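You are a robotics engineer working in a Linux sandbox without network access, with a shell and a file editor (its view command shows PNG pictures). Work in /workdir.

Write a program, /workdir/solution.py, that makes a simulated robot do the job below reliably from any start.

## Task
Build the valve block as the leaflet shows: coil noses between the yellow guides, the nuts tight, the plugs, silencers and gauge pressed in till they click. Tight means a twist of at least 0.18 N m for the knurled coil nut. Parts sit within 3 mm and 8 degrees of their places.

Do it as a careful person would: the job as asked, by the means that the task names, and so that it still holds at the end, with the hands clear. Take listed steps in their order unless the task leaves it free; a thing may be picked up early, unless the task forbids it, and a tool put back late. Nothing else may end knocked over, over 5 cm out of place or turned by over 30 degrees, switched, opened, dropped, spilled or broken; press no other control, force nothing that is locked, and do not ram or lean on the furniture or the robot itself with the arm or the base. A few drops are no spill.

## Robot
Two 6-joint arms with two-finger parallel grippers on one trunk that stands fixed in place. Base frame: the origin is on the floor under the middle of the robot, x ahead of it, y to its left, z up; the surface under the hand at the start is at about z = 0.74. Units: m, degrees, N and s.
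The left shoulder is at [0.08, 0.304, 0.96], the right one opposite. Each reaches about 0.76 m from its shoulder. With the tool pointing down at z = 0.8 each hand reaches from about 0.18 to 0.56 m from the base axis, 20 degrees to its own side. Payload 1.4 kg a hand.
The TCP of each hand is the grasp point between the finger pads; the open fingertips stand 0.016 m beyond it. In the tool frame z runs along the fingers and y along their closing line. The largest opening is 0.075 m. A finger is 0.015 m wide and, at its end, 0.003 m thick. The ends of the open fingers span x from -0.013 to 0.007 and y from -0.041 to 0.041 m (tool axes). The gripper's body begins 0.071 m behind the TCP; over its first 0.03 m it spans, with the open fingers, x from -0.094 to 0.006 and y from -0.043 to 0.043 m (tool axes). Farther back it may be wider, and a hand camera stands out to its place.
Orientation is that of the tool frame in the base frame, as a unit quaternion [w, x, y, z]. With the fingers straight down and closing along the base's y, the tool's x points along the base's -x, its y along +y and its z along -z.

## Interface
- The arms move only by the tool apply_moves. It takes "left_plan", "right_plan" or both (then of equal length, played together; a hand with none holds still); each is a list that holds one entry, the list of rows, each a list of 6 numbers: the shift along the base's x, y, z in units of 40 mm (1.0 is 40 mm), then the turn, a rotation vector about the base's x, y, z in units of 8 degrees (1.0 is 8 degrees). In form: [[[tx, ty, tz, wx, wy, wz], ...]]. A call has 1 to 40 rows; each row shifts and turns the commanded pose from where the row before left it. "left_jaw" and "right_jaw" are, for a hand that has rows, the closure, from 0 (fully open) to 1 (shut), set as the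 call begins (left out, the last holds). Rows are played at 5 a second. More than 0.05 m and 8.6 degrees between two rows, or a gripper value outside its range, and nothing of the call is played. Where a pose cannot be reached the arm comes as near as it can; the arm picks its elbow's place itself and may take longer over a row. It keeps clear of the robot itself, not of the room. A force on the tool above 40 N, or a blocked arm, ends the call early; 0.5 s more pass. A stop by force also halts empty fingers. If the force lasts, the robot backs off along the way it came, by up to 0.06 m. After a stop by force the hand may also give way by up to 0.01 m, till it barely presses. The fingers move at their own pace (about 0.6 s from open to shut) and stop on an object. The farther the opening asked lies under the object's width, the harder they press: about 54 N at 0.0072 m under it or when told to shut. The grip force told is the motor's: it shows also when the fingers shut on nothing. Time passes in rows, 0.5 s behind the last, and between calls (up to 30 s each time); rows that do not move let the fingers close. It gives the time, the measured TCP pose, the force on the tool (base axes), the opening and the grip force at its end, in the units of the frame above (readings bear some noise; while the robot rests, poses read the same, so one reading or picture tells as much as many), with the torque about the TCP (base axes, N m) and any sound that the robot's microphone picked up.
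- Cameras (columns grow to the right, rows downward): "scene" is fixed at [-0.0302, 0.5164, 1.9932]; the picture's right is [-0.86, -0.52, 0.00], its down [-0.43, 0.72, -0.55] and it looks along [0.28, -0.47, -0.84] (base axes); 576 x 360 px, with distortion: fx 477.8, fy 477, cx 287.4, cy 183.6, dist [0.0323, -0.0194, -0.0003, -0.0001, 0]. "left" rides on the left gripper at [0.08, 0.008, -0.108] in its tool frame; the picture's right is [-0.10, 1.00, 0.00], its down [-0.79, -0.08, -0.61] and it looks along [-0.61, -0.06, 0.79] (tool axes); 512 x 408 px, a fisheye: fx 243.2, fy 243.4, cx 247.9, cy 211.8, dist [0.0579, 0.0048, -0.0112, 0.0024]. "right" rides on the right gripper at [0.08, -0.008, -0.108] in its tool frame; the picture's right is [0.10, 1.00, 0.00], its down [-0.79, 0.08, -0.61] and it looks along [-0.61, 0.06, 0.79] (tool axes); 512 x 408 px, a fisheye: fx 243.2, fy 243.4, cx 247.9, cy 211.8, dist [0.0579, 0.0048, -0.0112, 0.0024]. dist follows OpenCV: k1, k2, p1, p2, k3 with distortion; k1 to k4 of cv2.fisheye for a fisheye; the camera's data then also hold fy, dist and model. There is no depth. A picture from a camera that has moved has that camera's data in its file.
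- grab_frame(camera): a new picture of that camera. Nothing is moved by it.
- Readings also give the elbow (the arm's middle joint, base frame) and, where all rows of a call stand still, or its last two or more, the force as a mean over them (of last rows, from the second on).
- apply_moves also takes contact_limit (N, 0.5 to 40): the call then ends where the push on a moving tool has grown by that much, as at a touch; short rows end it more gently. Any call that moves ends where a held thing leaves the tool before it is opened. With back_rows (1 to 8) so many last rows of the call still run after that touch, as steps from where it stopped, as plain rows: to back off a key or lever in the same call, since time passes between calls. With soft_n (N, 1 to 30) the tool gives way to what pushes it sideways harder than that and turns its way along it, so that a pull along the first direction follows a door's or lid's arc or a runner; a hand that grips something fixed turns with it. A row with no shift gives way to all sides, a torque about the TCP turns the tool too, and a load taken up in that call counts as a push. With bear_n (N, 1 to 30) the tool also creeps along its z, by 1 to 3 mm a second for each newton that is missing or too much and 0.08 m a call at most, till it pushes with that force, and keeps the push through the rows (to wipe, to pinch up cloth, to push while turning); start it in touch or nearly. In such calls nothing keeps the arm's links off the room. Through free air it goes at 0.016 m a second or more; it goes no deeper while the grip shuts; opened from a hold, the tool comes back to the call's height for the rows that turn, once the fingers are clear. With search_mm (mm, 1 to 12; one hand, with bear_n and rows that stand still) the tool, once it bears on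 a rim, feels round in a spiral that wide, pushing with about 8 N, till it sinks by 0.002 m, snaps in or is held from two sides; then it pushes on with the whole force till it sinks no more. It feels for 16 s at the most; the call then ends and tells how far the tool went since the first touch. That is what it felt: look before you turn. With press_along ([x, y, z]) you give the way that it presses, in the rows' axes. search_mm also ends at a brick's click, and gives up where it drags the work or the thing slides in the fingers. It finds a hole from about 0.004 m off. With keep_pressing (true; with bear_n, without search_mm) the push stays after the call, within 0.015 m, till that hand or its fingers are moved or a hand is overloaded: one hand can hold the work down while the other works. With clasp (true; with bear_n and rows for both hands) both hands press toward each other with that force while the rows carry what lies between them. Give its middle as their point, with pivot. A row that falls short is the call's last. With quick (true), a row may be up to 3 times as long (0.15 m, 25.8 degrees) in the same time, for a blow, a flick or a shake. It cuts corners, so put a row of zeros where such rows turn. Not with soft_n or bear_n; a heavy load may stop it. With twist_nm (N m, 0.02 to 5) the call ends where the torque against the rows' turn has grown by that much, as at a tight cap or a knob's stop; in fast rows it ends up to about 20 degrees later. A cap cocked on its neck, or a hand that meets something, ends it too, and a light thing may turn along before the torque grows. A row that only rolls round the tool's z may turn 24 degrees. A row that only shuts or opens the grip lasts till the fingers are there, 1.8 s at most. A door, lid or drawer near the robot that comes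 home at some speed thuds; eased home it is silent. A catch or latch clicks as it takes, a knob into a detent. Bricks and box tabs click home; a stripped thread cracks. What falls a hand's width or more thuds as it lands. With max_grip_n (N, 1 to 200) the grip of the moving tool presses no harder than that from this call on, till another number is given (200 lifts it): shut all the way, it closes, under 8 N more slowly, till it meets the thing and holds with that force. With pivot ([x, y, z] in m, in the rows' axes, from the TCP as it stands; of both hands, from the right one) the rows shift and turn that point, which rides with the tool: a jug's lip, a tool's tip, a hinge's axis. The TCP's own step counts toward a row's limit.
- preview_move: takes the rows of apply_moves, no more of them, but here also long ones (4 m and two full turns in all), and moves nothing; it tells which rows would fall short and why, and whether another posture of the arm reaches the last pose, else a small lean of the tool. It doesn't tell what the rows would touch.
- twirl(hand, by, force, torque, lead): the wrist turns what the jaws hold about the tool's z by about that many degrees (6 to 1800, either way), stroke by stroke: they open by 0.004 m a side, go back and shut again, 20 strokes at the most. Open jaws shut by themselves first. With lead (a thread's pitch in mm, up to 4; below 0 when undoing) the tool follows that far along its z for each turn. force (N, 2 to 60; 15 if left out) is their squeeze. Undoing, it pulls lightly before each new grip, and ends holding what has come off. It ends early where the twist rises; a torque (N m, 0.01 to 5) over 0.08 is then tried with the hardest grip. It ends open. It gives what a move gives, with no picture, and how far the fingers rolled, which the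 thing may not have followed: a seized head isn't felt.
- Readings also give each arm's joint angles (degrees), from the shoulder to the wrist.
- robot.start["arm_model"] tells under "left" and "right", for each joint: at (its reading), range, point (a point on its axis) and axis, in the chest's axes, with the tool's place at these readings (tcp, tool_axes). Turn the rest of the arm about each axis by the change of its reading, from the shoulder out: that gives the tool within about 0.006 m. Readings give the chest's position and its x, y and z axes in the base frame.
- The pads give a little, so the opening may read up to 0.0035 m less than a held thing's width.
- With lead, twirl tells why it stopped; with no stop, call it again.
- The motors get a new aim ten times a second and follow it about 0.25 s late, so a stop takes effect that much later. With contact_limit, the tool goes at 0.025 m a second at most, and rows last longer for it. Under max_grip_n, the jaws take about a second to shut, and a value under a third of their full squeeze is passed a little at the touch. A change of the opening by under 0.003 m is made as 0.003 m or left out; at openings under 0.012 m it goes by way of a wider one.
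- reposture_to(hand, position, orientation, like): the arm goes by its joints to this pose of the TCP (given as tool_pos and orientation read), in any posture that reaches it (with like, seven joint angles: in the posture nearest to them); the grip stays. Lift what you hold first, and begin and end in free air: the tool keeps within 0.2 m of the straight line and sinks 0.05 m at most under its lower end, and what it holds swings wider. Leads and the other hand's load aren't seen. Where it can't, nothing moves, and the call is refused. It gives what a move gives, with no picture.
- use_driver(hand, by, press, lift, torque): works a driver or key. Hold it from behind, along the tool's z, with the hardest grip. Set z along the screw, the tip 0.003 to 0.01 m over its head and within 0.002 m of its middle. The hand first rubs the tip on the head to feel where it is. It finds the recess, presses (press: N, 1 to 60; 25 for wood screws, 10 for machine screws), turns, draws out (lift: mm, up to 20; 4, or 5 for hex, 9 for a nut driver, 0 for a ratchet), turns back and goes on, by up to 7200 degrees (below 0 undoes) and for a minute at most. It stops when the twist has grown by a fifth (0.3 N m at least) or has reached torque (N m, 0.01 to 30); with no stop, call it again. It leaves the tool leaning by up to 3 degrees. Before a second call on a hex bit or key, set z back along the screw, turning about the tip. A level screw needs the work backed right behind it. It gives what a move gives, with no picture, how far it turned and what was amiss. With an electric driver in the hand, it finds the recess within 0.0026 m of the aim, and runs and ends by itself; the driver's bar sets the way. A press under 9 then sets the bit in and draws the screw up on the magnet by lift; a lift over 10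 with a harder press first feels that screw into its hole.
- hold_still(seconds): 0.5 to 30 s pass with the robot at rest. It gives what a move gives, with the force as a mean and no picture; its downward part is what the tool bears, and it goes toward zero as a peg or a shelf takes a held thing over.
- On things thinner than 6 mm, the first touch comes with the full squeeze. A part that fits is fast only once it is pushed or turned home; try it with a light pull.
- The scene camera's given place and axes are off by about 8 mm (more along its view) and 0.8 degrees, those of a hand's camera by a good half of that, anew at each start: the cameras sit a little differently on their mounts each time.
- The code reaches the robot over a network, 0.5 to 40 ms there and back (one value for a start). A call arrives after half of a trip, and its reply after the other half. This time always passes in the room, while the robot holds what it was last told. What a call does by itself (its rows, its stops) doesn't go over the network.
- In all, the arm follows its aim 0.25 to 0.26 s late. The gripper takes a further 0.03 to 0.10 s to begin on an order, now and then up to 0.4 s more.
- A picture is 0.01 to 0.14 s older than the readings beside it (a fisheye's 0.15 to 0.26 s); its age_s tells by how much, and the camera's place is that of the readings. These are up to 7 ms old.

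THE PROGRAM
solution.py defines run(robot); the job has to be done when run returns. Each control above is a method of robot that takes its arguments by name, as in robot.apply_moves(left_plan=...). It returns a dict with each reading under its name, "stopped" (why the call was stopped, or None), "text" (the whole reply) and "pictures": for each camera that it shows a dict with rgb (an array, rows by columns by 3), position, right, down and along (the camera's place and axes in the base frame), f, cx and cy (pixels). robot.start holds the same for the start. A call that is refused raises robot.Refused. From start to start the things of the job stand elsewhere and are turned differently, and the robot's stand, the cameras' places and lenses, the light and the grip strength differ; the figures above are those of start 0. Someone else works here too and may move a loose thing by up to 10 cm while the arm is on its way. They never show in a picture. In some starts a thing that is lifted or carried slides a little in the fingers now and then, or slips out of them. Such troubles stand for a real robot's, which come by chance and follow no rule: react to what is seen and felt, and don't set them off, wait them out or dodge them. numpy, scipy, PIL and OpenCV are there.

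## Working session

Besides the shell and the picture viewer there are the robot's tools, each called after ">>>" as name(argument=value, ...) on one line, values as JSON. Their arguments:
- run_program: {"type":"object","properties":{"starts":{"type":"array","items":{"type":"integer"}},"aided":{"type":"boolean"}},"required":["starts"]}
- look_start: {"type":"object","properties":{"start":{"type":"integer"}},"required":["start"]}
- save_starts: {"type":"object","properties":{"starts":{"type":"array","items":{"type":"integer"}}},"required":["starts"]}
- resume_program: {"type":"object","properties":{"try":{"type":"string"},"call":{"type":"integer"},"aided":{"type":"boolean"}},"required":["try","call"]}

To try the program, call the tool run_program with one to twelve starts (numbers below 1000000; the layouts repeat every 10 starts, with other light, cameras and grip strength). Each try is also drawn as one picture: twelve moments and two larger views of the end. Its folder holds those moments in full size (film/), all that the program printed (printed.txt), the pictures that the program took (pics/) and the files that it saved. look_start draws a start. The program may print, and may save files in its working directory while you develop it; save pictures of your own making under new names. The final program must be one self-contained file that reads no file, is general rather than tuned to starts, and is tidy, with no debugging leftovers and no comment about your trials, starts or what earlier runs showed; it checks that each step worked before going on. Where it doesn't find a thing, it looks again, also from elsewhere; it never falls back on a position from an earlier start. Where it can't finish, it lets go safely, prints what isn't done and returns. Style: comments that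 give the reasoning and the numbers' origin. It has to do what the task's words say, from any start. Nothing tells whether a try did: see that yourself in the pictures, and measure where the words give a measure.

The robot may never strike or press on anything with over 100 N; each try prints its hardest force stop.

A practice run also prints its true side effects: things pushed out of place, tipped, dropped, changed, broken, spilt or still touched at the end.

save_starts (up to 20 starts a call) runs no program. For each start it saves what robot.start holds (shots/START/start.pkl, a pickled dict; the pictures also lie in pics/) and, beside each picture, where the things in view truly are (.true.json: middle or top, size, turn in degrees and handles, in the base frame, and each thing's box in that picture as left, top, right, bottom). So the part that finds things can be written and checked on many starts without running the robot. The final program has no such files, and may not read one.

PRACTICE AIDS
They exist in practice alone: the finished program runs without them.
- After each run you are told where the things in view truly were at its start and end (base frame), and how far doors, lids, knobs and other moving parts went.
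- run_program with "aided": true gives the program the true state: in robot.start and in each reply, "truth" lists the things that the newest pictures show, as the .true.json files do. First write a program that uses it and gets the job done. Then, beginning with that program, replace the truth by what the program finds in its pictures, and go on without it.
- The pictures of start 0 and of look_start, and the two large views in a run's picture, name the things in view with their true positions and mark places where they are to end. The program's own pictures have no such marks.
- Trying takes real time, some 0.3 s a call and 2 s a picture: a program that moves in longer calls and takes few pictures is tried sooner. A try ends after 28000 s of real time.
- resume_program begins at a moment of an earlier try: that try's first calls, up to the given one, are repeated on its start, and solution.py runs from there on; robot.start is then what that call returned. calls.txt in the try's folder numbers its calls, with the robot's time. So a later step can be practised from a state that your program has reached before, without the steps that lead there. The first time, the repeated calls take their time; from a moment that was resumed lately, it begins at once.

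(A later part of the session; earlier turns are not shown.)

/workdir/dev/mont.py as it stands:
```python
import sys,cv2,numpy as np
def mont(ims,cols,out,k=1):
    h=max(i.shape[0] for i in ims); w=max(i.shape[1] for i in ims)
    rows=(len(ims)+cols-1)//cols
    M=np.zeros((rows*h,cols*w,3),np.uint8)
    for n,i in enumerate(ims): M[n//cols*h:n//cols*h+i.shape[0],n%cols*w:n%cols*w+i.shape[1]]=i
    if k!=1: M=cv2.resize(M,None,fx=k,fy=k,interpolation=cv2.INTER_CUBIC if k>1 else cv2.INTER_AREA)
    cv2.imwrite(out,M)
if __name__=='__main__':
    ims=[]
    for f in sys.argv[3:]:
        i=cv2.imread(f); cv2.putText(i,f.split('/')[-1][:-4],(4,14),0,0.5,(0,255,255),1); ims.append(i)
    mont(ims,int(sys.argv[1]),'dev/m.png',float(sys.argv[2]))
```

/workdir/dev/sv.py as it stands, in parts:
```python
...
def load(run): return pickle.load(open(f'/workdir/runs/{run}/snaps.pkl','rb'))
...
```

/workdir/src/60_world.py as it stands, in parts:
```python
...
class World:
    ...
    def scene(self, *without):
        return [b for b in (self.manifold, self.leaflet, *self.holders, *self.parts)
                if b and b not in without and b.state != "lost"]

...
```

```bash
cd /workdir; cat src/80_job.py
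```

```text
# ---------------------------------------------------------------------------
# The job.
# ---------------------------------------------------------------------------

# The leaflet's steps in their order: each part's pose when it is home, in the manifold's frame.
SEATS = {
    "coil": [upright(x, STEM_Y, 62.7) for x in VALVES],
    "nut": [upright(x, STEM_Y, 92.2) for x in VALVES],
    "plug": [upright(x, SOCKET_Y, 41) for x in VALVES],
    "silencer": [upright(*port, 32.8) for port in EXHAUSTS],
    "gauge": [upright(*GAUGE_PORT, 32.8)],
}
# For each kind: its height over its seat when it stands on the rim, the height under which
# it has surely entered, and the push that makes it enter.
ENTRY = {"coil": (38.7, 33, 4), "nut": (9.2, 7.5, 4), "plug": (8.3, 4.5, 20), "silencer": (13.4, 8, 6), "gauge": (14.2, 9, 6)}
ORIGIN = np.zeros(3)


class Job:
    def __init__(self, robot):
        self.world = World()
        self.arms = [Arm(robot, side) for side in ("left", "right")]
        self.working = None
        self.done = set()

    # ----- getting about

    def park(self, arm):
        """Fold the arm to its own side, clear of a wall at the bench's end."""
        right, left = self.world.bench_sides()
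        out = np.clip((-right if arm.mirror > 0 else left) - 170, 300, 520) - abs(arm.shoulder[1])
        azimuth = -arm.mirror * np.arcsin(out / 270)
        place = arm.shoulder + (270 * np.cos(azimuth), 270 * np.sin(azimuth), 30)
        arm.play(way(self.world, arm, pose(place, hand_down(azimuth, 15 * DEG)), arm.opening))

    def go(self, arm, goal, opening=None):
        for other in self.arms:
            if other is not arm and self.working is not arm and self.working in (None, other):
                self.park(other)
        self.working = arm
        arm.play(way(self.world, arm, goal, max(opening or 0, arm.opening)), opening)

    def nearest_arm(self, point):
        return min(self.arms, key=lambda arm: norm(point - arm.shoulder) - 60 * (arm is self.working))

    def look_at(self, point, distance, side=0.0):
        arm = self.nearest_arm(point)
        self.go(arm, viewpoint(self.world, arm, point, distance, side), FULL_OPENING)
        return self.world.look(arm)

    # ----- finding things

    def survey(self):
        """Look over the bench from high up; nothing is known yet, so the hands stay 250 mm above it."""
        world = self.world

        def move(arm, x, y, tilt):
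            goal = joints_for(arm.shoulder, pose((x, -arm.mirror * y, 1005), hand_down(arm.mirror * (300 - y) / 1200, tilt * DEG)))
            arm.play([*joint_line(arm.q, goal), goal], FULL_OPENING)

        shots = {arm: [] for arm in self.arms}
        for arm in self.arms:
            move(arm, 400, 300, 10)
            shots[arm].append((arm.picture(), arm.q))
        views = []
        for stop in ((420, 70, 15), (340, 130, 5), (500, 160, 28), (380, -20, 25)):
            for arm in self.arms:
                if arm.calibration.sightings and len(world.holders) == len(STOCK) and len(arm.calibration.sightings) > 0:
                    continue
                move(arm, *stop)
                shots[arm].append((arm.picture(), arm.q))
                move(arm, 400, 300, 10)
                if arm.gain is None:
                    arm.meet_camera([picture for picture, _ in shots[arm]])
                for picture, q in shots[arm][::-1]:
                    view, _ = arm.view(picture, q, FULL_OPENING)
                    if world.anchor(arm, view, q) or arm.calibration.sightings:
                        world.map_bench(view)
                        views.append(view)
                shots[arm] = []
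            if views:
                world.find_leaflet(views)
            for view in views:
                world.find_holders(view)
        if not all(arm.calibration.sightings for arm in self.arms):
            raise Trouble("the manifold is not to be seen")

    def take_stock(self):
        world = self.world
        for holder in world.holders:
            for side in (0, 45, -45):
                view, _ = self.look_at(holder.position + UP * 20, 230, side)
                if holder.name not in STOCK:
                    world.find_holder(view, holder, holder.pose, np.arange(0, 180, 7.5) * DEG, 60)
                world.take_stock(view, holder)
                world.name_holder(holder)
                if holder.name in STOCK and all(len(world.loose(kind)) == count for kind, count in STOCK[holder.name].items()):
                    break

    def hunt(self, part):
        """Look for a lost part round where it was, from three sides, and then all over the bench."""
        world, last = self.world, part.position * (1, 1, 0) + BENCH_TOP * UP
        right, left = world.bench_sides()
        spots = [np.array([x, y, BENCH_TOP]) for x in (330, 480, 630) for y in np.arange(max(right, -700) + 100, min(left, 700), 180)]
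        looks = [(last, side) for side in (0, 60, -60)] + [(spot, 0) for spot in sorted(spots, key=lambda spot: norm(spot - last))]
        for point, side in looks:
            try:
                view, _ = self.look_at(point + UP * 20, 240, side)
            except Trouble:
                continue
            if any(world.find_part(view, part, point, 110, fallen) for fallen in (False, True)):
                part.state = "loose"
                return
        raise Trouble(f"a {part.name} is nowhere to be seen")

    # ----- taking and carrying

    def take(self, arm, part, grip, place):
        world, planned = self.world, place @ grip.tool
        part.pose = place
        self.go(arm, shifted(planned, UP * 45), grip.width + GAP)
        view, seen = world.look(arm)
        if part not in seen and not world.find_part(view, part, part.position, 110):
            part.state = "lost"
            raise Trouble(f"the {part.name} is not where it was")
        part.pose = turned_like(part.name, part.pose, place)
        change = difference(part.pose @ grip.tool, planned)
        if norm(change[:3]) > 12 or norm(change[3:]) > 12 * DEG or slack(arm, part.pose @ grip.tool) < 0:
            raise Trouble(f"the {part.name} was moved")
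        arm.glide(*(shifted(part.pose @ grip.tool, UP * rise) for rise in (28, 0)), step=7)
        world.look(arm)
        arm.settle(part.pose @ grip.tool, ORIGIN, 1.5, 1.2)
        arm.set_opening(0, FULL_SQUEEZE)
        if not -4 < arm.opening - grip.width < 1.5:
            raise Trouble(f"the fingers missed the {part.name}")
        # Closing, the pads centre the part and set it square to them.
        off = as_six(inverse(arm.tool) @ part.pose @ grip.tool) * (1, 0, 1, 0, 1, 0)
        arm.held, arm.grip, part.state = part, nudge(off) @ inverse(grip.tool), "held"
        level = world.floor_at(part.middle)
        world.look(arm, level)
        start = arm.tool
        arm.glide(shifted(start, UP * 26), step=5)
        # A part that binds in its nest lifts the holder, whose edge weighs 4.5 N and holds the arm back.
        if arm.tool[2, 3] - start[2, 3] < 16 and arm.force[2] < -3.5:
            arm.glide(start, step=4)
            self.let_go(arm, "loose")
            raise Trouble(f"the {part.name} is caught")

    def let_go(self, arm, state):
        part = arm.held
        arm.set_opening(arm.opening + GAP + 1)
        arm.held, part.state = None, state
        arm.glide(shifted(arm.tool, UP * 35), step=8)

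    def carry_to(self, arm, place, rise):
        """Bring the held part over the place, turned whichever way round suits the arm; gives that pose."""
        part = arm.held
        places = alike(part.name, place)
        cost = awkwardness(self.world, arm, places @ inverse(arm.grip), arm.opening + 1, [part], rise)
        place = places[np.where(np.isfinite(cost), cost, 100 - slack(arm, places @ inverse(arm.grip))).argmin()]
        self.go(arm, shifted(place, UP * rise) @ inverse(arm.grip))
        self.world.look(arm)
        return place

    def set_down(self, arm, place):
        place = self.carry_to(arm, place, 20)
        arm.press(place @ inverse(arm.grip), 3, step=4)
        part = arm.held
        self.let_go(arm, "loose")
        self.world.put_to_rest(part)

    def seat_costs(self, kind, seat):
        part = Body(kind, SHAPES[kind], seat)
        return {arm: grip_costs(self.world, arm, part, alike(kind, seat), GRIPS[kind], ENTRY[kind][0] + 10).min(0)
                for arm in self.arms}

    def fetch(self, kind, seat):
        """Get a part of this kind into a hand that can bring it to the seat; gives that arm."""
        world, costs = self.world, self.seat_costs(kind, seat)
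        if not world.loose(kind):
            lost = [part for part in world.parts if part.name == kind and part.state == "lost"]
            if not lost:
                home = [holder for holder in world.holders if kind in STOCK.get(holder.name, ())] or [world.manifold]
                lost = [Body(kind, SHAPES[kind], home[0].pose)]
                lost[0].state = "lost"
                world.parts += lost
            self.hunt(lost[0])
        for _ in range(4):
            part, (cost, arm, grip, place, goal) = min(((part, plan_leg(world, self.arms, part, seat, costs))
                                                        for part in world.loose(kind)), key=lambda plan: plan[1][0])
            if np.isinf(cost):
                raise Trouble(f"no grip brings a {kind} to its place")
            self.take(arm, part, grip, place)
            if goal is seat:
                return arm
            self.set_down(arm, goal)
        raise Trouble("too many carries")

    # ----- fitting

    def insert(self, arm, seat):
        """Set the held part on its stem or in its port, and push it home."""
        part, world = arm.held, self.world
        rim, inside, push = ENTRY[part.name]
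        seat = self.carry_to(arm, seat, rim + 14)

        def above(rise, turn=0.0):
            return shifted(seat @ upright(0, 0, 0, turn), UP * rise) @ inverse(arm.grip)

        def height():
            return part.position[2] - seat[2, 3]

        arm.heard = ""
        for attempt in range(4):
            arm.glide(above(rim + 4), step=3)
            if not attempt:
                world.look(arm)
            arm.settle(above(rim + 3), arm.grip[:3, 3], 0.6, 1.5)
            arm.press(above(rim - 3), push)
            if height() > inside and attempt:
                arm.feel_in(max(push, 8), 4)
                arm.press(shifted(arm.tool, -UP), push)
            if height() <= inside or "snap" in arm.heard:
                break
            world.look(arm, seat[2, 3] + rim)
        else:
            raise Trouble(f"the {part.name} does not go in")
        if part.name == "coil":
            # A nose that lands on a guide is turned off it.
            for turn in (0, 4, -4, 8, -8):
                arm.press(above(0, turn * DEG), 8, step=4)
                if height() < 2.5:
                    return
            raise Trouble("the coil does not go down")
        if part.name != "nut":
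            for force in (14, 20, 26, 32):
                if "snap" not in arm.heard:
                    arm.press(above(0), force, step=4)
            if "snap" not in arm.heard:
                raise Trouble(f"the {part.name} does not click")

    def start_nut(self, arm):
        """Turn the held nut onto its thread as far as the arm goes, before it is let go."""
        nut = arm.held
        tools = np.array([turned(arm.tool, -UP * a * DEG, nut.position) for a in range(8, 180, 8)])
        count = np.r_[np.isfinite(awkwardness(self.world, arm, tools, arm.opening + 1, [nut], 8)), False].argmin()
        if count:
            path = arm.calibration.joints(tools[:count])
            arm.play([*(arm.bearing(q, 3) for q in path), path[-1], path[-1]])

    def strokes(self, nut):
        """The arm, and its hand's poses, for the longest clockwise stroke round a nut."""
        best = (-np.inf, None, None)
        for arm, grip in itertools.product(self.arms, GRIPS["nut"]):
            tools = np.array([upright(*nut.position, -a * DEG) for a in range(0, 360, 8)]) @ grip.tool
            able = np.isfinite(awkwardness(self.world, arm, tools, grip.width, [nut], 8))
            for first in np.flatnonzero(able & ~np.roll(able, 1)):
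                count = np.roll(able, -first).argmin()
                merit = count * np.cos(grip.tilt) * (1.3 if arm is self.working else 1)
                best = max(best, (merit, arm, np.roll(tools, -first, 0)[:count]), key=lambda entry: entry[0])
        if best[1] is None:
            raise Trouble("no hand can turn the nut")
        return best[1:]

    def measure(self, arm, part):
        """See how high a part sits on its stem or in its port; False if it does not show there."""
        view, _ = self.world.look(arm)
        start, best = part.pose, (0, part.pose)
        for rise in (0, 4, -4):
            part.pose = shifted(start, UP * rise)
            share, _, _ = fit(view, self.world.scene(), {part: spread((0.2, 0.2, 3), (0.3, 0.3, 3))}, None, (5, 3, 2, 1.5))
            best = max(best, (share[part], part.pose), key=lambda entry: entry[0])
        part.pose = best[1] if best[0] > MATCHED else start
        return best[0] > MATCHED

    def twist(self, arm, nut):
        """The torque against a clockwise turn about the nut's axis, in N m."""
        return arm.moment[2] + np.cross(arm.tool[:3, 3] - nut.position, arm.force)[2] / 1000

    def tighten(self, nut, seat):
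        arm, tools = self.strokes(nut)
        wide, start = GRIPS["nut"][0].width + GAP, nut.position[2]
        self.go(arm, shifted(tools[0], UP * 25), wide)
        self.world.look(arm)
        arm.glide(tools[0], step=6)
        for stroke in range(int(10 * 45 / len(tools))):
            path = arm.calibration.joints(shifted(tools, UP * (nut.position[2] - start)))
            arm.play([arm.aim, *path[1:], path[-1]], 0, 10)
            if self.twist(arm, nut) > 0.2:
                self.finish_nut(arm, nut, path, wide)
                break
            arm.play([arm.aim, *path[-2::-1], path[0]], wide)
            if stroke % 2 == 0:
                self.measure(arm, nut)
        else:
            raise Trouble("the nut does not get tight")
        arm.set_opening(wide)
        arm.glide(shifted(arm.tool, UP * 35), step=8)

    def finish_nut(self, arm, nut, path, wide):
        pass

    def fit_part(self, kind, seat):
        part = next((p for p in self.world.parts if (p.name, p.state) == (kind, "placed") and norm(p.position - seat[:3, 3]) < 15), None)
        if not part:
            arm = self.fetch(kind, seat)
            part = arm.held
            self.insert(arm, seat)
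            if kind == "nut":
                self.start_nut(arm)
            rise = part.position[2] - seat[2, 3]
            self.let_go(arm, "placed")
            part.pose = shifted(seat, UP * rise)
        if kind == "nut":
            self.tighten(part, seat)
        self.measure(self.working, part)
        part.state = "home"

    def recover(self):
        """Get the working hand empty and clear."""
        arm, world = self.working, self.world
        if arm.held and arm.opening < 8:
            arm.held.state, arm.held = "lost", None
        if arm.held:
            arm.glide(shifted(arm.tool, UP * 45), step=6)
            self.set_down(arm, min(free_spots(world, [arm]), key=lambda spot: norm(spot[:3, 3] - arm.tool[:3, 3])))
        else:
            if arm.opening < FULL_OPENING - GAP:
                arm.set_opening(arm.opening + GAP)
            arm.glide(shifted(arm.tool, UP * 30), step=8)

    def build(self):
        for kind, seats in SEATS.items():
            seats = [self.world.manifold.pose @ seat for seat in seats]
            # The seat that is hardest to reach comes first, while its neighbours are still empty.
            for number in sorted(range(len(seats)), key=lambda n: -min(c.min() for c in self.seat_costs(kind, seats[n]).values())):
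                for attempt in range(5):
                    try:
                        if attempt:
                            self.recover()
                        self.fit_part(kind, seats[number])
                        self.done.add((kind, number))
                        break
                    except Trouble as trouble:
                        self.note(trouble)
                else:
                    self.recover()

    def note(self, trouble):
        print("trouble:", trouble)
```

```bash
cd /workdir; cat dev/log.py dev/x6.py dev/x7.py; cat dev/build.py dev/lg.sh dev/sv.py dev/ed.py
```

```text
import pickle,time,traceback
np.set_printoptions(precision=1,suppress=True,linewidth=250)
WALL={}; T0=time.time(); LOGF=open('log.txt','w'); SNAPS=[]; CTX=dict(n=0,t=0,truth=None,seat=None,M=None,job=None)
NM={'fittings holder':'fittings holder','solenoid holder':'solenoid holder','indicator plug':'plug','silencer':'silencer','pressure gauge':'gauge','solenoid coil':'coil','knurled coil nut':'nut','valve manifold':'manifold'}
HT=dict(plug=14,silencer=23,gauge=21,coil=15,nut=8)
def L(*a): print(f"[{CTX['n']} {CTX['t']:.0f}]",*a,file=LOGF,flush=True)
class Spy:
    def __init__(s,r): s._r=r; s.start=r.start; s.Refused=r.Refused; s.note(r.start)
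    def note(s,r):
        for t in r.get('truth') or []:
            if t['name']=='valve manifold': CTX['M']=upright(*(np.array(t['centre'][:2])*1e3),740,t['yaw']*DEG)
    def __getattr__(s,k):
        f=getattr(s._r,k)
        def g(**kw):
            CTX['n']+=1; t0=time.time(); r=f(**kw); WALL[k]=WALL.get(k,np.zeros(2))+(1,time.time()-t0); CTX['t']=r.get('t',CTX['t']); CTX['last']=r
            if k=='grab_frame': CTX['truth']=r.get('truth')
            odd=[l for l in r['text'].split('\n') if not l.startswith(('t:','left_','right_','chest','left joints','right joints'))]
            if odd and k!='grab_frame': L('   TEXT',k,' | '.join(odd)[:300])
            return r
        return g
def short(x): return getattr(x,'side',None) or getattr(x,'name',None) or (x if isinstance(x,(str,int,float)) else x[:3,3].round() if getattr(x,'shape',0)==(4,4) else f'w{x.width} tilt{x.tilt/DEG:.0f}' if isinstance(x,Grip) else str(x) if isinstance(x,Exception) else '')
def wrap_method(cls,name,after=None):
    f=getattr(cls,name)
    def g(s,*a,**k):
        if not after: L(name,*map(short,a))
        r=f(s,*a,**k)
        if after: after(s,r,*a)
        return r
    setattr(cls,name,g)
D6=np.array([1,1,1,1/DEG,1/DEG,1/DEG])
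def rel(arm):
    if arm.held and CTX['seat'] is not None and norm(arm.held.position-CTX['seat'][:3,3])<70:
        x=inverse(CTX['seat'])@arm.held.pose; return f"foot {x[:3,3]} lean {x[:2,2]/DEG} yaw {wrap(yaw_of(x),PERIOD[arm.held.name] or 1e-9)/DEG:.1f}"
    return f'tool {arm.tool[:3,3]}'
def true_of(w,part):
    T=[t for t in CTX['truth'] or [] if NM.get(t['name'])==part.name]
    if not T or CTX['M'] is None: return ''
    C=CTX['M']@inverse(w.manifold.pose); off=np.array((0,-6.3*(part.name=='coil'),HT[part.name])); c=carry(C@part.pose,off)
    t=min(T,key=lambda t:norm(np.array(t['centre'])*1e3-c)); tc=np.array(t['centre'])*1e3
    s=f" ERR {(c-tc)@CTX['M'][:3,:3]} tilt {t['tilt']}"
    if CTX['seat'] is not None and norm(tc-carry(C@CTX['seat'],off))<70: s+=f" TRUE {carry(inverse(C@CTX['seat']),tc)-off} yaw {wrap(t['yaw']-yaw_of(CTX['M'])/DEG,360):.0f}"
    return s
def after_play(s,r,path,*a): L('  play',s.side[0],len(path),rel(s),'F',s.force,'M',(s.moment*100).round(),'w',round(s.opening,1))
FITS=[]; _fit=fit
def fit(view,scene,free,*a,**k):
    r=_fit(view,scene,free,*a,**k); FITS.append({b:(r[0][b],r[1][b]) for b in free}); return r
def after_look(w,r,arm,*a):
    v,seen=r
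    SNAPS.append(dict(n=CTX['n'],grip=arm.grip if arm.held else None,side=arm.side,rgb=cv2.imencode('.png',np.clip(v.rgb,0,255).astype(np.uint8))[1],lens=(v.focal,v.centre,v.dist),cam=v.pose,free=np.packbits(v.free),q=arm.q,opening=arm.opening,bodies=[(b.name,b.pose,b.state) for b in w.scene()],truth=CTX['truth'],mount=arm.calibration.mount,tool=arm.tool,M=CTX['M'],seat=CTX['seat']))
    first=next((f for f in FITS if w.manifold in f),{}); part=arm.held or CTX.get('part')
    sh=max([f[part][0] for f in FITS if part in f]+[-1]); FITS.clear()
    L('  look',' '.join(f'{b.name[:2]}{s:.2f}/{c}' for b,(s,c) in first.items() if c),'seen',len(seen),f'sh{sh:.2f}',rel(arm),true_of(w,part) if part else '','grip' if arm.held else '',as_six(arm.grip)[:3] if arm.held else '')
wrap_method(Arm,'play',after_play); wrap_method(World,'look',after_look)
for n in('press','feel_in'): wrap_method(Arm,n)
for n,f in list(vars(Job).items()):
    if callable(f) and n not in('__init__','nearest_arm','go','seat_costs','twist','measure','note'): wrap_method(Job,n)
wrap_method(Job,'measure',lambda s,r,arm,part:(L('MEASURE',part.name,r,f'{max(f[part][0] for f in FITS if part in f):.2f}',as_six(inverse(CTX['seat'])@part.pose)*D6,true_of(s.world,part)),FITS.clear()))
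wrap_method(Job,'twist',lambda s,r,*a:L('TWIST',round(r,2)))
def _pre(name,fn):
    f=getattr(Job,name)
    def g(s,*a): fn(s,*a); return f(s,*a)
    setattr(Job,name,g)
_pre('fit_part',lambda s,k,seat:CTX.update(seat=seat)); _pre('take',lambda s,a,p,*r:CTX.update(part=p))
Job.note=lambda s,t:L('TROUBLE',t)
def dump(job=None):
    L('WALL',round(time.time()-T0),WALL,'cpu',time.process_time())
    pickle.dump(SNAPS,open('snaps.pkl','wb'))
def finish_nut(job,arm,nut,path,wide):
    CTX['nuts']=CTX.get('nuts',0)+1
    for sq in (10,15,20) if CTX['nuts']<3 or job.world.manifold.position[1]>-100 else (10,20,30,40,54):
        arm.play([arm.q],wide); arm.play(path[::-1][:4]); arm.play([arm.aim],0,sq); L('SQUEEZE',sq,CTX['last'][arm.side+'_grasp_force'])
        for x in between(path[-4],path[-1],7)[1:]:
            arm.play([x,x]); job.twist(arm,nut)
Job.finish_nut=finish_nut
def run(robot):
    job=Job(Spy(robot))
    try:
        job.survey(); job.take_stock(); L('stock',[p.name[:2] for p in job.world.scene()])
        job.build(); job.park(job.working)
    except Exception: L(traceback.format_exc()); print(traceback.format_exc()[-200:])
    L('DONE',len(job.done)); print(len(job.done)); dump()
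def lagt(arm,nut):
    tool=arm.tool; q0=arm.calibration.joints(tool); q1=arm.calibration.joints(turned(tool,-UP*0.01,nut.position))
    return float((JOINT_STIFFNESS*(arm.aim-arm.q))@((q1-q0)/0.01))/1000
def tyaw(arm,nut):
    arm.picture(); T=[t for t in CTX['truth'] if NM.get(t['name'])=='nut']
    C=CTX['M']@inverse(CTX['job'].world.manifold.pose); c=carry(C,nut.position)
    t=min(T,key=lambda t:norm(np.array(t['centre'][:2])*1e3-c[:2])); return t['yaw'],t['centre'][2]
def hyaw(arm): return np.arctan2(arm.tool[1,1],arm.tool[0,1])/DEG
def tighten(job,nut,seat):
    arm,tools=job.strokes(nut); wide=36.6; CTX['nuts']=CTX.get('nuts',0)+1
    L('STROKE',len(tools),'tilt',np.arccos(-tools[0][2,2])/DEG)
    job.go(arm,shifted(tools[0],UP*25),wide); job.world.look(arm); arm.glide(tools[0],step=6)
    total=0; drop=0
    def P(k=None): return arm.calibration.joints(shifted(tools,-UP*drop))
    for stroke in range(40):
        path=P(); arm.set_opening(0,25); g=CTX['last'][arm.side+'_grasp_force']; y0=hyaw(arm); w=arm.opening
        try: done=arm.play([*path[1:],path[-1]],twist_nm=0.15)
        except Trouble as t: L('TR',t); done=False
        turn=(y0-hyaw(arm)+10)%360-10; total+=turn; drop=min(6.5,max(0,total-150)/360*1.5); ty=tyaw(arm,nut)
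        L('RUN',done,f'g {g} w {w:.1f} {arm.opening:.1f} turn {turn:.0f} total {total:.0f} lag {lagt(arm,nut):.2f} M {job.twist(arm,nut):.2f}',ty)
        arm.set_opening(wide); k=int(np.clip(turn/8,0,len(tools)-1)); arm.play([*P()[k::-1],P()[0]])
        if ty[1]<0.8405 and not done: break
        if stroke%3==2: job.world.look(arm)
    def fine(a): return arm.calibration.joints(turned(CTX['t0'],-UP*a*DEG,nut.position))
    def regrip(sq):
        arm.set_opening(wide); arm.play([P()[1]]*3); arm.set_opening(0,sq); arm.play([arm.q]*3); CTX['t0']=arm.tool; CTX['y0']=hyaw(arm)
        L('GRIP',sq,CTX['last'][arm.side+'_grasp_force'],round(arm.opening,1),tyaw(arm,nut))
    def steps(n,lim,st=2.0,pic=True):
        for k in range(1,n+1):
            arm.play([fine(k*st)]*3); t=lagt(arm,nut)
            L('STEP',k*st,f'hand {(CTX["y0"]-hyaw(arm)+10)%360-10:.1f} lag {t:.2f} M {job.twist(arm,nut):.2f} w {arm.opening:.1f}',tyaw(arm,nut) if pic else '',(arm.tool[:3,3]-turned(CTX['t0'],-UP*k*st*DEG,nut.position)[:3,3]))
            if t>lim or 'crack' in arm.heard: break
    arm.heard=''
    if CTX['nuts']==1:
        regrip(200); steps(20,0.75)
        for sq in (10,20,30): regrip(sq); steps(7,2,3.0,False)
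        regrip(200); steps(22,3,3.0)
    else:
        for tw in (0.15,0.2,0.3,0.3,0.3,0.45,0.45,0.6):
            regrip(200); done=arm.play([fine(a) for a in np.arange(1.5,45,1.5)],twist_nm=tw)
            L('TW',tw,done,f'hand {(CTX["y0"]-hyaw(arm)+10)%360-10:.1f}',tyaw(arm,nut))
    arm.set_opening(wide); arm.glide(shifted(arm.tool,UP*35),step=8)
Job.tighten=tighten
def run(robot):
    job=Job(Spy(robot)); CTX['job']=job
    try:
        job.survey(); job.take_stock(); L('stock',[p.name[:2] for p in job.world.scene()])
        for k in ('coil','nut'): SEATS[k]=SEATS[k][::2]
        for k in ('plug','silencer','gauge'): del SEATS[k]
        job.build(); job.park(job.working)
    except Exception: L(traceback.format_exc()); print(traceback.format_exc()[-200:])
    L('DONE',len(job.done)); print(len(job.done)); dump()
import sys,glob
src=''.join(open(f).read().rstrip()+'\n\n\n' for f in sorted(glob.glob('/workdir/src/*.py')))
extra=''.join(open('/workdir/dev/'+f).read()+'\n' for f in sys.argv[1:])
open('/workdir/solution.py','w').write((src+extra).rstrip()+'\n'); compile(src+extra,'s','exec'); print(len((src+extra).split('\n')),'lines')
#!/bin/bash
# lg.sh run from to [width]
awk -v a=$2 -v b=$3 '{n=substr($1,2)+0; if ($1 ~ /^\[/ && n>=a && n<=b) print}' /workdir/runs/$1/log.txt | sed -E 's/ +/ /g; s/\[ /[/g; s/ \]/]/g' | cut -c1-${4:-170}
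from lib import *
import sys
def load(run): return pickle.load(open(f'/workdir/runs/{run}/snaps.pkl','rb'))
def toview(e):
    v=View.__new__(View); v.focal,v.centre,v.dist=e['lens']; v.pose=e['cam']; v.rgb=cv2.imdecode(e['rgb'],1).astype(np.float32); v.image=v.rgb@OPPONENT.T.astype(np.float32)
    v.free=np.unpackbits(e['free']).reshape(v.rgb.shape[:2])>0; return v
def tobodies(e):
    out=[]
    for n,p,s in e['bodies']: b=Body(n,SHAPES[n],p); b.state=s; out.append(b)
    return out
def toworld(e):
    W=World(); B=tobodies(e); W.manifold=B[0]; W.leaflet=([b for b in B if b.name=='leaflet']+[None])[0]; W.holders=[b for b in B if 'holder' in b.name]; W.parts=[b for b in B if b.name in HOLDS]; return W
if __name__=='__main__':
    # sv.py run cols scale [crop=x0,y0,x1,y1] [raw] calls...
    S=load(sys.argv[1]); cols=int(sys.argv[2]); k=int(sys.argv[3]); crop=None; ims=[]; raw=False
    for a in sys.argv[4:]:
        if a.startswith('crop='): crop=list(map(int,a[5:].split(','))); continue
        if a=='raw': raw=not raw; continue
        e=min(S,key=lambda e:abs(e['n']-int(a))); B=tobodies(e)
        im=draw(toview(e),[] if raw else B,B,k=k,crop=crop).copy(); cv2.putText(im,str(e['n']),(4,16),0,0.6,(0,255,255),2); ims.append(im)
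    mont(ims,cols,'/workdir/dev/m.png')
def sub(p,*pairs):
    if isinstance(pairs[0],str): pairs=list(zip(pairs[::2],pairs[1::2]))
    p='/workdir/'+p; s=open(p).read()
    for a,b in pairs:
        assert s.count(a)==1,(p,a,s.count(a)); s=s.replace(a,b)
    open(p,'w').write(s)
```

```bash
cd /workdir; cat dev/t31.py dev/picks.py dev/lib.py; ls runs
```

```text
from dims import *
import copy
for k in V0:
    v=pickle.load(open(f'dim_{k}.pkl','rb')); so=globals()[k](v); z0=min(s[1][2] for s in so)
    SHAPES[k]=Shape([(r,(l[0],l[1],l[2]-z0),(h[0],h[1],h[2]-z0),m) for r,l,h,m in so]); OFF[k]=OFF[k]-UP*z0
CAL={}
def calib(run,side):
    if (run,side) not in CAL:
        S=[e for e in load(run) if e['side']==side]; c=Calibration(SH[side],S[0]['mount'])
        for e in S:
            near=norm(e['cam'][:2,3]-e['bodies'][0][1][:2,3])<200
            c.learn(e['q'],e['cam'],np.diag(np.r_[[.3 if near else 3]*3,[(.08 if near else .3)*DEG]*3]**-2.))
        CAL[run,side]=c
    return CAL[run,side]
if __name__=='__main__':
  for k in sys.argv[1:]:
    out=[]
    for p in sorted([p for p in P if p['kind']==k],key=lambda p:p['closed']['tool'][2,2]):
        e1,e2=p['pre']; e3=p['closed']; c=calib(p['run'],e3['side']); h=p['hover'][0]; tilt=np.degrees(np.arccos(-e3['tool'][2,2]))
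        def err(grip): return ((carry(h['tool']@grip,OFF[k])-h['tc'])@axes(h['tool']))[[0,2]]
        res=[]
        for mode in('level','tri'):
            W=toworld(e2); part=min(W.parts,key=lambda b:norm(b.position-(e3['tool']@e3['grip'])[:3,3])); v1,v2,v3=map(toview,(e1,e2,e3))
            K1,r1=c._camera(e1['q']); K2,r2=c._camera(e2['q']); K3,_=c._camera(e3['q']); loc=v2.pose@inverse(K2); v1.pose=loc@K1
            if mode=='tri':
                rows=np.vstack([r2,r1]); common=np.vstack([np.eye(6),np.block([[np.eye(3),-np.cross(np.eye(3),v1.pose[:3,3]-v2.pose[:3,3])],[np.zeros((3,3)),np.eye(3)]])])
                cov=common@spread([2]*3,[.3]*3)@common.T+block_diag(*[spread([.15]*3,[.04]*3)]*2)
                free={b:LEVEL for b in W.holders if W.in_view(v2,b)}|{b:W.resting(b) for b in W.loose() if W.in_view(v2,b)}|{part:W.resting(part),W.manifold:FIXED}
                fit(v2,W.scene(),free,cov,(3,2,1.5,1.5),[v1])
            else: fit(v2,W.scene(),{part:W.resting(part)},None,(3,2,1.5))
            v3.pose=v2.pose@inverse(K2)@K3; tool=v3.pose@inverse(c.mount)
            off=as_six(inverse(tool)@part.pose@inverse(e3['grip']))*(1,0,1,0,1,0); part.pose=tool@nudge(off)@e3['grip']
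            sight=unit(part.middle-v3.pose[:3,3]); y=tool[:3,1]; ax=part.pose[:3,:3].T@np.c_[sight,y,np.cross(sight,y)]
            fit(v3,W.scene(),{part:spread((.7,.5,2),(.5,1,.5),ax)},None,(4,3,2,1.5)); res.append(err(inverse(tool)@part.pose))
        out.append([tilt,*res[0],*res[1]]); print(f"{p['run'][2]}{p['run'][-2:]} t{tilt:.0f} {res[0][0]:.1f},{res[0][1]:.1f} {res[1][0]:.1f},{res[1][1]:.1f}",end='; ')
    o=np.array(out); print('\n',k,'hi-tilt med',np.median(o[o[:,0]>18],0),'medabs',np.median(np.abs(o[o[:,0]>18]),0),'lo',np.median(o[o[:,0]<=18],0))
from sv import *
import sys,glob,os
HT=dict(plug=14,silencer=23,gauge=21,coil=15,nut=8)
OFF={k:np.array((0,-6.3*(k=='coil'),h),float) for k,h in HT.items()}
def true_manifold(S):
    for e in S:
        man=[t for t in e['truth'] or [] if t['name']=='valve manifold']
        if man: M=upright(*(np.array(man[0]['centre'][:2])*1e3),740,man[0]['yaw']*DEG); break
    pts={}
    for e in S[::-1]:
        held=any(b[2]=='held' for b in e['bodies'])
        for t in e['truth'] or []:
            k=NM.get(t['name'])
            if k in('nut','plug','silencer','gauge') and not held:
                c=np.array(t['centre'])*1e3
                for i,s in enumerate(SEATS[k]):
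                    if norm(carry(inverse(M),c)-s[:3,3]-OFF[k])<4: pts.setdefault((k,i),(s[:2,3],c[:2]))
    A=np.array([p for p,_ in pts.values()]+[(0,0)]); B=np.array([c for _,c in pts.values()]+[M[:2,3]])
    from scipy.optimize import least_squares
    y0=yaw_of(M)
    f=lambda x:np.r_[(carry(upright(x[0],x[1],0,x[2]),np.c_[A,0*A[:,0]])[:,:2]-B).ravel(),wrap(x[2]-y0)/DEG]
    r=least_squares(f,[*M[:2,3],y0]); return upright(r.x[0],r.x[1],740,r.x[2]),np.abs(r.fun).max(),len(pts)
def picks(run):
    S=load(run); M,res,n=true_manifold(S); out=[]; cur=None
    for i,e in enumerate(S):
        held=[b for b in e['bodies'] if b[2]=='held']
        if not held: cur=None; continue
        if cur is None: cur=dict(run=run,kind=held[0][0],pre=S[i-2:i],closed=e,hover=[],M=M); out.append(cur); continue
        C=M@inverse(e['bodies'][0][1]); p=C@held[0][1]; k=held[0][0]; c=carry(p,OFF[k])
        T=[t for t in e['truth'] or [] if NM.get(t['name'])==k]
        if not T or e['seat'] is None or norm(held[0][1][:3,3]-e['seat'][:3,3])>70: continue
        t=min(T,key=lambda t:norm(np.array(t['centre'])*1e3-c))
        e['tc']=carry(inverse(C),np.array(t['centre'])*1e3); e['tt']=t; e['tyaw']=t['yaw']*DEG-yaw_of(C); cur['hover'].append(e)
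    return [p for p in out if p['hover']]
def axes(tool):
    y=tool[:3,1]; f=unit(np.cross(y,UP)); return np.c_[f,y,UP]
if __name__=='__main__':
    P=[]
    for r in sorted(glob.glob('/workdir/runs/01[12]_*')): P+=picks(os.path.basename(r))
    pickle.dump(P,open('/workdir/dev/picks.pkl','wb'))
    for k in HT:
        print(k)
        for p in sorted([p for p in P if p['kind']==k],key=lambda p:p['closed']['tool'][2,2]):
            e=p['hover'][0]; c=carry(e['tool']@p['closed']['grip'],OFF[k]); d=(c-e['tc'])@axes(e['tool'])
            print(f"{p['run'][2]}{p['run'][-2:]}/{p['closed']['n']} t{np.degrees(np.arccos(-e['tool'][2,2])):.0f} w{e['opening']:.0f} {d.round(1)} l{e['tt']['tilt']} n{len(p['hover'])}".replace('[ ','[').replace('  ',' '),end='; ')
        print()
import sys,glob,pickle,time,os
sys.path.insert(0,'/workdir/dev')
for f in sorted(glob.glob('/workdir/src/*.py')): exec(compile(open(f).read(),f,'exec'))
from mont import mont
np.set_printoptions(precision=2,suppress=True,linewidth=200)
def draw(view,bodies,scene=None,k=2,crop=None):
    im=cv2.resize(np.clip(view.rgb,0,255).astype(np.uint8)[:,:,::-1],None,fx=k,fy=k,interpolation=cv2.INTER_CUBIC).copy()
    for b in bodies:
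        l,a,st,_=visible_edges(view,b,scene or bodies)
        for p,s in zip(view.project(carry(b.pose,l)),st):
            q=(p+.5)*k-.5; cv2.circle(im,(int(q[0]*16),int(q[1]*16)),12,(0,0,255) if norm(s)>0 else (0,255,0),-1,cv2.LINE_AA,4)
    if crop: im=im[crop[1]*k:crop[3]*k,crop[0]*k:crop[2]*k]
    return im
def snaps(run): return [e for e in pickle.load(open(f'/workdir/runs/{run}/out.pkl','rb')) if e['kind']=='snap']
def read(r,side):
    q=r[side+'_orientation']; return pose(1000*np.array(r[side+'_tool_pos']),Rotation.from_quat([*q[1:],q[0]]).as_matrix())
SH=dict(left=np.array([60,300,960.]),right=np.array([60,-300,960.]))
D6=np.array([1,1,1,1/DEG,1/DEG,1/DEG])
NM={'fittings holder':'fittings holder','solenoid holder':'solenoid holder','indicator plug':'plug','silencer':'silencer','pressure gauge':'gauge','solenoid coil':'coil','knurled coil nut':'nut','valve manifold':'manifold'}
def truth_bodies(things):
    out=[];seen=set()
    for t in things:
        k=(t['name'],tuple(t['centre']))
        if k in seen or t['name'] not in NM: continue
        seen.add(k); n=NM[t['name']]; p=upright(t['centre'][0]*1e3,t['centre'][1]*1e3,740 if 'holder' in n or n=='manifold' else 750,t['yaw']*DEG)
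        if n=='coil': p=p@pose((0,6,0))
        out.append(Body(n,SHAPES[n],p))
    return out
002_start1
003_start0
004_start0
004_start10
004_start20
004_start30
005_start0
005_start10
005_start12
005_start2
006_start10
006_start11
006_start12
006_start13
006_start14
006_start15
006_start16
006_start17
006_start18
006_start19
007_start10
007_start12
008_start10
008_start18
009_start12
009_start16
010_start13
010_start15
010_start18
010_start19
011_start10
011_start12
011_start13
011_start15
011_start17
011_start18
012_start10
012_start13
012_start15
012_start17
```

```bash
cd /workdir; sed -n 1,30p dev/dims.py; for r in 012_start10 012_start13 012_start15 012_start17; do echo $r; grep -E "TW |GRIP" runs/$r/log.txt | tail -16 | sed -E 's/ +/ /g' | cut -c1-70 | paste - - ; done
```

```text
from picks import *
P=pickle.load(open('picks.pkl','rb'))
def coil(v): return [box((-v[0],v[0]),(v[1],v[2]),(v[10],v[3]),"black"),box((-v[4],v[4]),(v[5],v[1]),(v[6],v[7]),"grey"),rod(0,0,v[8],mark(v[3]),"hole")]+[box(mark(s*v[0]),(-v[9],v[9]),(v[11],v[12]),"label") for s in(-1,1)]
def nut(v): return [rod(0,0,v[0],(v[1],v[2]),"yellow"),rod(0,0,v[3],(v[5],v[1]),"yellow"),rod(0,0,v[4],mark(v[2]),"hole")]
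def plug(v): return [slab(0,0,v[0],v[1],(v[2],v[3]),"orange"),slab(0,0,v[4],v[5],(v[8],v[2]),"black"),rod(0,0,v[6],mark(v[7]),"lamp")]
def silencer(v): return [rod(0,0,v[0],(v[1],v[2]),"white"),rod(0,0,v[3],(v[4],v[1]),"blue"),rod(0,0,v[5],(v[6],v[4]),"blue")]
def gauge(v): return [rod(0,0,v[0],(v[1],v[2]),"black"),rod(0,0,v[3],mark(v[2]),"white"),rod(0,0,v[4],(v[5],v[1]),"brass")]
V0=dict(coil=[12,-15.2,14.8,29.5,6.9,-27.7,1,21.8,4.95,10.5,0,6.9,24],nut=[12.8,5.2,16.3,6.1,4.3,0],plug=[10.5,7.7,8,26.8,7.2,4.2,3,28.4,0],silencer=[7.8,19.4,45,7.9,14.4,3.7,0],gauge=[19.7,24,42.5,18,6,0])
def true_pose(p,e):
    k=p['kind']; R=(e['tool']@p['closed']['grip'])[:3,:3]; return pose(e['tc']-R@OFF[k],R)
if __name__=='__main__':
  for k in sys.argv[1:]:
    make=globals()[k]; v=np.array(V0[k],float); n=len(v); D=[]
    for p in P:
        if p['kind']!=k: continue
        for e in p['hover'][:2]:
            if e['tt']['tilt']>4: continue
            B=tobodies(e); b=[x for x in B if x.state=='held'][0]; b.pose=true_pose(p,e); D.append([toview(e),B,b,np.zeros(6),p['run'],e])
    for it,reach in enumerate((3,2.5,2,1.5,1.5,1.5)):
        sh=Shape(make(v)); ds=[Shape(make(v+0.1*np.eye(n)[i])) for i in range(n)]
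        H=np.eye(n)/1.0**2; g=-H@(v-V0[k]); keep=[]; shares=[]
        for d in D:
            view,B,b,off=d[:4]; b.shape=sh
            local,along,step,solid=visible_edges(view,b,B); R=b.pose[:3,:3]
            miss,clear,gain=edge_terms(view,carry(b.pose,local),along@R.T,step,reach); gl=gain@R
            u=(local-sh.middle[solid])/sh.half[solid]
            Jv=np.stack([((s.middle[solid]+u*s.half[solid]-local)*gl).sum(1)*10 for s in ds],1)
            Jp=np.c_[gl,np.cross(local-OFF[k],gl)]
            prior=np.diag(np.r_[[0.45]*3,[1.5*DEG]*3]**-2.)
            ch,_=robust_step(Jp,miss,clear,reach,prior,off)
012_start10
[424 818] GRIP 200 53.9 24.5 (-163.0, 0.84)	[426 828] TW 0.15 True hand 43.0 (156.0, 0.84)
[431 834] GRIP 200 54.5 28.7 (153.0, 0.84)	[434 841] TW 0.2 False hand 29.1 (109.0, 0.84)
[439 846] GRIP 200 54.1 27.9 (106.0, 0.84)	[442 853] TW 0.3 False hand 30.2 (69.0, 0.84)
[447 858] GRIP 200 54.3 29.2 (68.0, 0.84)	[450 864] TW 0.3 False hand 27.5 (30.0, 0.84)
[455 869] GRIP 200 54.0 29.1 (33.0, 0.84)	[458 876] TW 0.3 False hand 24.4 (-4.0, 0.84)
[463 881] GRIP 200 54.1 28.7 (-4.0, 0.84)	[466 887] TW 0.45 False hand 21.3 (-4.0, 0.84)
[471 891] GRIP 200 54.2 29.6 (-4.0, 0.84)	[474 898] TW 0.45 False hand 23.4 (-4.0, 0.84)
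[479 904] GRIP 200 53.6 29.2 (-4.0, 0.84)	[482 910] TW 0.6 False hand 23.1 (-4.0, 0.84)
012_start13
[406 798] GRIP 200 51.1 24.7 (-155.0, 0.84)	[409 800] TW 0.15 False hand 0.3 (-155.0, 0.84)
[414 805] GRIP 200 50.9 24.7 (-155.0, 0.84)	[417 807] TW 0.2 False hand 0.3 (-156.0, 0.84)
[422 811] GRIP 200 51.1 24.7 (-156.0, 0.84)	[425 814] TW 0.3 False hand 3.4 (-159.0, 0.84)
[430 818] GRIP 200 51.2 29.0 (-161.0, 0.84)	[433 821] TW 0.3 False hand -0.1 (-161.0, 0.84)
[438 825] GRIP 200 51.4 28.8 (-161.0, 0.84)	[441 828] TW 0.3 False hand -0.0 (-161.0, 0.84)
[446 832] GRIP 200 50.9 24.3 (-161.0, 0.84)	[449 836] TW 0.45 False hand 5.6 (-167.0, 0.84)
[454 840] GRIP 200 50.7 28.8 (-167.0, 0.84)	[457 842] TW 0.45 False hand 0.3 (-167.0, 0.84)
[462 847] GRIP 200 50.5 29.0 (-167.0, 0.84)	[465 853] TW 0.6 False hand 13.5 (-171.0, 0.84)
012_start15
[442 802] GRIP 200 59.9 24.6 (51.0, 0.84)	[445 803] TW 0.15 False hand 0.6 (50.0, 0.84)
[450 808] GRIP 200 59.9 24.6 (50.0, 0.84)	[453 810] TW 0.2 False hand 1.2 (49.0, 0.84)
[458 814] GRIP 200 60.1 24.6 (48.0, 0.84)	[461 818] TW 0.3 False hand 5.5 (43.0, 0.84)
[466 822] GRIP 200 59.8 24.2 (43.0, 0.84)	[469 824] TW 0.3 False hand 0.6 (43.0, 0.84)
[474 828] GRIP 200 59.9 24.2 (43.0, 0.84)	[477 830] TW 0.3 False hand 0.9 (43.0, 0.84)
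[482 834] GRIP 200 60.4 24.2 (43.0, 0.84)	[485 838] TW 0.45 False hand 3.6 (40.0, 0.84)
[490 842] GRIP 200 59.9 24.2 (40.0, 0.84)	[493 845] TW 0.45 False hand 2.6 (39.0, 0.84)
[498 849] GRIP 200 60.0 24.2 (39.0, 0.84)	[501 854] TW 0.6 False hand 7.6 (36.0, 0.84)
012_start17
[422 812] GRIP 200 51.0 24.3 (29.0, 0.84)	[425 814] TW 0.15 False hand 1.0 (28.0, 0.84)
[430 819] GRIP 200 51.2 24.3 (28.0, 0.84)	[433 821] TW 0.2 False hand 1.6 (27.0, 0.84)
[438 826] GRIP 200 51.2 24.4 (27.0, 0.84)	[441 831] TW 0.3 False hand 9.0 (23.0, 0.84)
[446 836] GRIP 200 51.7 24.6 (23.0, 0.84)	[449 838] TW 0.3 False hand 0.9 (22.0, 0.84)
[454 843] GRIP 200 51.0 24.6 (23.0, 0.84)	[457 844] TW 0.3 False hand 0.6 (22.0, 0.84)
[462 849] GRIP 200 51.2 24.7 (22.0, 0.84)	[465 855] TW 0.45 False hand 14.9 (17.0, 0.84)
[470 859] GRIP 200 50.9 24.8 (17.0, 0.84)	[473 861] TW 0.45 False hand 0.4 (17.0, 0.84)
[478 866] GRIP 200 51.0 24.8 (17.0, 0.84)	[481 874] TW 0.6 False hand 22.3 (11.0, 0.84)
```

```bash
cd /workdir; for r in 011_start10 011_start12 011_start13 011_start15 011_start17 011_start18; do echo $r; grep -E "TROUBLE|DONE|WALL" runs/$r/log.txt | cut -c1-110 | head -14; done; ls runs/011_start10
```

```text
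011_start10
[146 413] TROUBLE stopped in row 29 (right hand): the held thing left the tool; the commanded pose is now the 
[159 472] TROUBLE stopped in row 26 (right hand): the held thing left the tool; the commanded pose is now the 
[172 528] TROUBLE stopped in row 31 (right hand): the held thing left the tool; the commanded pose is now the 
[185 587] TROUBLE stopped in row 29 (right hand): the held thing left the tool; the commanded pose is now the 
[224 812] TROUBLE the nut does not get tight
[271 981] TROUBLE stopped in row 4 (right hand): the held thing left the tool; the commanded pose is now the m
[283 1025] TROUBLE stopped in row 21 (right hand): the held thing left the tool; the commanded pose is now the
[295 1071] TROUBLE stopped in row 17 (right hand): the held thing left the tool; the commanded pose is now the
[302 1090] TROUBLE stopped in row 17 (right hand): the held thing left the tool; the commanded pose is now the
[309 1110] TROUBLE stopped in row 21 (right hand): the held thing left the tool; the commanded pose is now the
[374 1364] TROUBLE stopped in row 31 (right hand): the held thing left the tool; the commanded pose is now the
[382 1388] TROUBLE stopped in row 15 (right hand): the held thing left the tool; the commanded pose is now the
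[389 1404] TROUBLE stopped in row 22 (right hand): the held thing left the tool; the commanded pose is now the
[397 1426] TROUBLE stopped in row 21 (right hand): the held thing left the tool; the commanded pose is now the
011_start12
[42 126] TROUBLE the coil does not go down
[122 300] TROUBLE the nut was moved
[177 526] TROUBLE stopped in row 6 (right hand): the held thing left the tool; the commanded pose is now the m
[217 748] TROUBLE stopped in row 33 (right hand): the held thing left the tool; the commanded pose is now the 
[225 776] TROUBLE stopped in row 33 (right hand): the held thing left the tool; the commanded pose is now the 
[233 803] TROUBLE stopped in row 22 (right hand): the held thing left the tool; the commanded pose is now the 
[295 1041] TROUBLE stopped in row 22 (right hand): the held thing left the tool; the commanded pose is now the
[302 1060] TROUBLE stopped in row 27 (right hand): the held thing left the tool; the commanded pose is now the
[310 1084] TROUBLE stopped in row 20 (right hand): the held thing left the tool; the commanded pose is now the
[317 1104] TROUBLE stopped in row 20 (right hand): the held thing left the tool; the commanded pose is now the
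[324 1120] TROUBLE stopped in row 15 (right hand): the held thing left the tool; the commanded pose is now the
[376 1265] TROUBLE stopped in row 12 (right hand): the held thing left the tool; the commanded pose is now the
[383 1280] TROUBLE stopped in row 11 (right hand): the held thing left the tool; the commanded pose is now the
[423 1517] TROUBLE the nut does not get tight
011_start13
[215 618] TROUBLE the nut does not get tight
[278 860] TROUBLE the nut does not get tight
[309 945] TROUBLE stopped in row 2 (left hand): the held thing left the tool; the commanded pose is now the me
[372 1192] TROUBLE the nut does not get tight
[435 1438] TROUBLE the nut does not get tight
[479 1549] TROUBLE the nut does not go in
[535 1754] TROUBLE stopped in row 5 (left hand): the held thing left the tool; the commanded pose is now the m
[550 1807] TROUBLE stopped in row 4 (left hand): the held thing left the tool; the commanded pose is now the m
[562 1849] TROUBLE stopped in row 6 (left hand): the held thing left the tool; the commanded pose is now the m
[572 1874] TROUBLE stopped in row 5 (left hand): the held thing left the tool; the commanded pose is now the m
[631 2127] TROUBLE the nut does not get tight
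[641 2152] TROUBLE stopped in row 4 (left hand): the held thing left the tool; the commanded pose is now the m
[648 2162] TROUBLE stopped in row 4 (left hand): the held thing left the tool; the commanded pose is now the m
[691 2390] TROUBLE the nut does not get tight
011_start15
[506 1069] TROUBLE stopped in row 12 (left hand): the arm was blocked; the commanded pose is now the measured 
[541 1138] DONE 12
[541 1138] WALL 1741 {'reposture_to': array([7. , 9.7]), 'apply_moves': array([ 421. , 1422.3]), 'grab_frame':
011_start17
[176 430] TROUBLE the nut was moved
[277 748] TROUBLE the nut does not get tight
[297 804] TROUBLE stopped in row 1 (left hand): the held thing left the tool; the commanded pose is now the me
[358 944] TROUBLE the nut was moved
[437 1234] TROUBLE the nut does not get tight
[495 1484] TROUBLE the nut does not get tight
[553 1733] TROUBLE the nut does not get tight
[611 1979] TROUBLE the nut does not get tight
[615 1997] TROUBLE the plug was moved
[619 2016] TROUBLE the plug was moved
[623 2037] TROUBLE the plug was moved
[627 2056] TROUBLE the plug was moved
[631 2076] TROUBLE the plug was moved
[662 2144] TROUBLE the plug was moved
011_start18
[153 468] TROUBLE stopped in row 25 (right hand): the held thing left the tool; the commanded pose is now the 
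[161 492] TROUBLE stopped in row 21 (right hand): the held thing left the tool; the commanded pose is now the 
[168 512] TROUBLE stopped in row 21 (right hand): the held thing left the tool; the commanded pose is now the 
[175 532] TROUBLE stopped in row 19 (right hand): the held thing left the tool; the commanded pose is now the 
[182 554] TROUBLE stopped in row 25 (right hand): the held thing left the tool; the commanded pose is now the 
[230 746] TROUBLE stopped in row 32 (right hand): the held thing left the tool; the commanded pose is now the 
[238 774] TROUBLE stopped in row 33 (right hand): the held thing left the tool; the commanded pose is now the 
[249 818] TROUBLE stopped in row 28 (right hand): the held thing left the tool; the commanded pose is now the 
[272 940] TROUBLE stopped in row 28 (right hand): the held thing left the tool; the commanded pose is now the 
[283 982] TROUBLE stopped in row 35 (right hand): the held thing left the tool; the commanded pose is now the 
[334 1172] TROUBLE stopped in row 22 (right hand): the held thing left the tool; the commanded pose is now the
[342 1194] TROUBLE stopped in row 18 (right hand): the held thing left the tool; the commanded pose is now the
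[349 1214] TROUBLE stopped in row 24 (right hand): the held thing left the tool; the commanded pose is now the
[357 1237] TROUBLE stopped in row 24 (right hand): the held thing left the tool; the commanded pose is now the
calls.txt
film
film.png
log.txt
pics
printed.txt
snaps.pkl
solution.py
```

```bash
cd /workdir; python3 - <<'E'
import json,glob,collections
Z=collections.defaultdict(list)
for f in glob.glob('shots/*/pics/*scene.true.json')+glob.glob('shots/*/*scene.true.json'):
    d=json.load(open(f)); d=d if isinstance(d,list) else d.get('things',d)
    for t in d:
        Z[t['name']].append((t['centre'][2],tuple(t.get('size',()))))
for k,v in Z.items(): print(k,collections.Counter(v).most_common(3))
E
sed -n 30,50p dev/dims.py
```

```text
valve manifold [((0.791, (0.3, 0.132, 0.102)), 20)]
solenoid coil [((0.765, (0.024, 0.042, 0.03)), 60)]
knurled coil nut [((0.758, (0.026, 0.026, 0.016)), 54), ((0.759, (0.026, 0.026, 0.016)), 6)]
indicator plug [((0.764, (0.022, 0.016, 0.028)), 60)]
silencer [((0.773, (0.016, 0.016, 0.046)), 40)]
pressure gauge [((0.771, (0.04, 0.04, 0.042)), 20)]
fittings holder [((0.752, (0.176, 0.128, 0.024)), 18)]
solenoid holder [((0.749, (0.176, 0.128, 0.018)), 20)]
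            ch,_=robust_step(Jp,miss,clear,reach,prior,off)
            w=clear/(1+((miss-Jp@ch)/(0.5*reach))**2)**2*4
            A=Jp.T@(Jp*w[:,None])+prior; Bm=Jp.T@(Jv*w[:,None]); a=Jp.T@(w*miss)-prior@off
            H+=Jv.T@(Jv*w[:,None])-Bm.T@np.linalg.solve(A,Bm); g+=Jv.T@(w*miss)-Bm.T@np.linalg.solve(A,a); keep.append((A,Bm,a))
            shares.append(((np.abs(miss)<0.9)&(clear>.15)).mean())
        dv=np.linalg.solve(H,g); v=v+dv
        for d,(A,Bm,a) in zip(D,keep):
            ch=np.linalg.solve(A,a-Bm@dv); d[3]=d[3]+ch; d[2].pose=d[2].pose@pose(OFF[k])@nudge(ch)@pose(-OFF[k])
    print(k,len(D),'share',np.mean(shares).round(2),'\n old',np.array(V0[k]),'\n new',v,'\n sd ',np.sqrt(np.diag(np.linalg.inv(H))))
    O=np.array([np.r_[(d[2].pose[:3,:3]@d[3][:3])@axes(d[5]['tool']),(d[2].pose[:3,:3]@d[3][3:])@axes(d[5]['tool'])/DEG] for d in D]); print(' off mean',O.mean(0),'sd',O.std(0))
    pickle.dump(v,open(f'dim_{k}.pkl','wb'))
```

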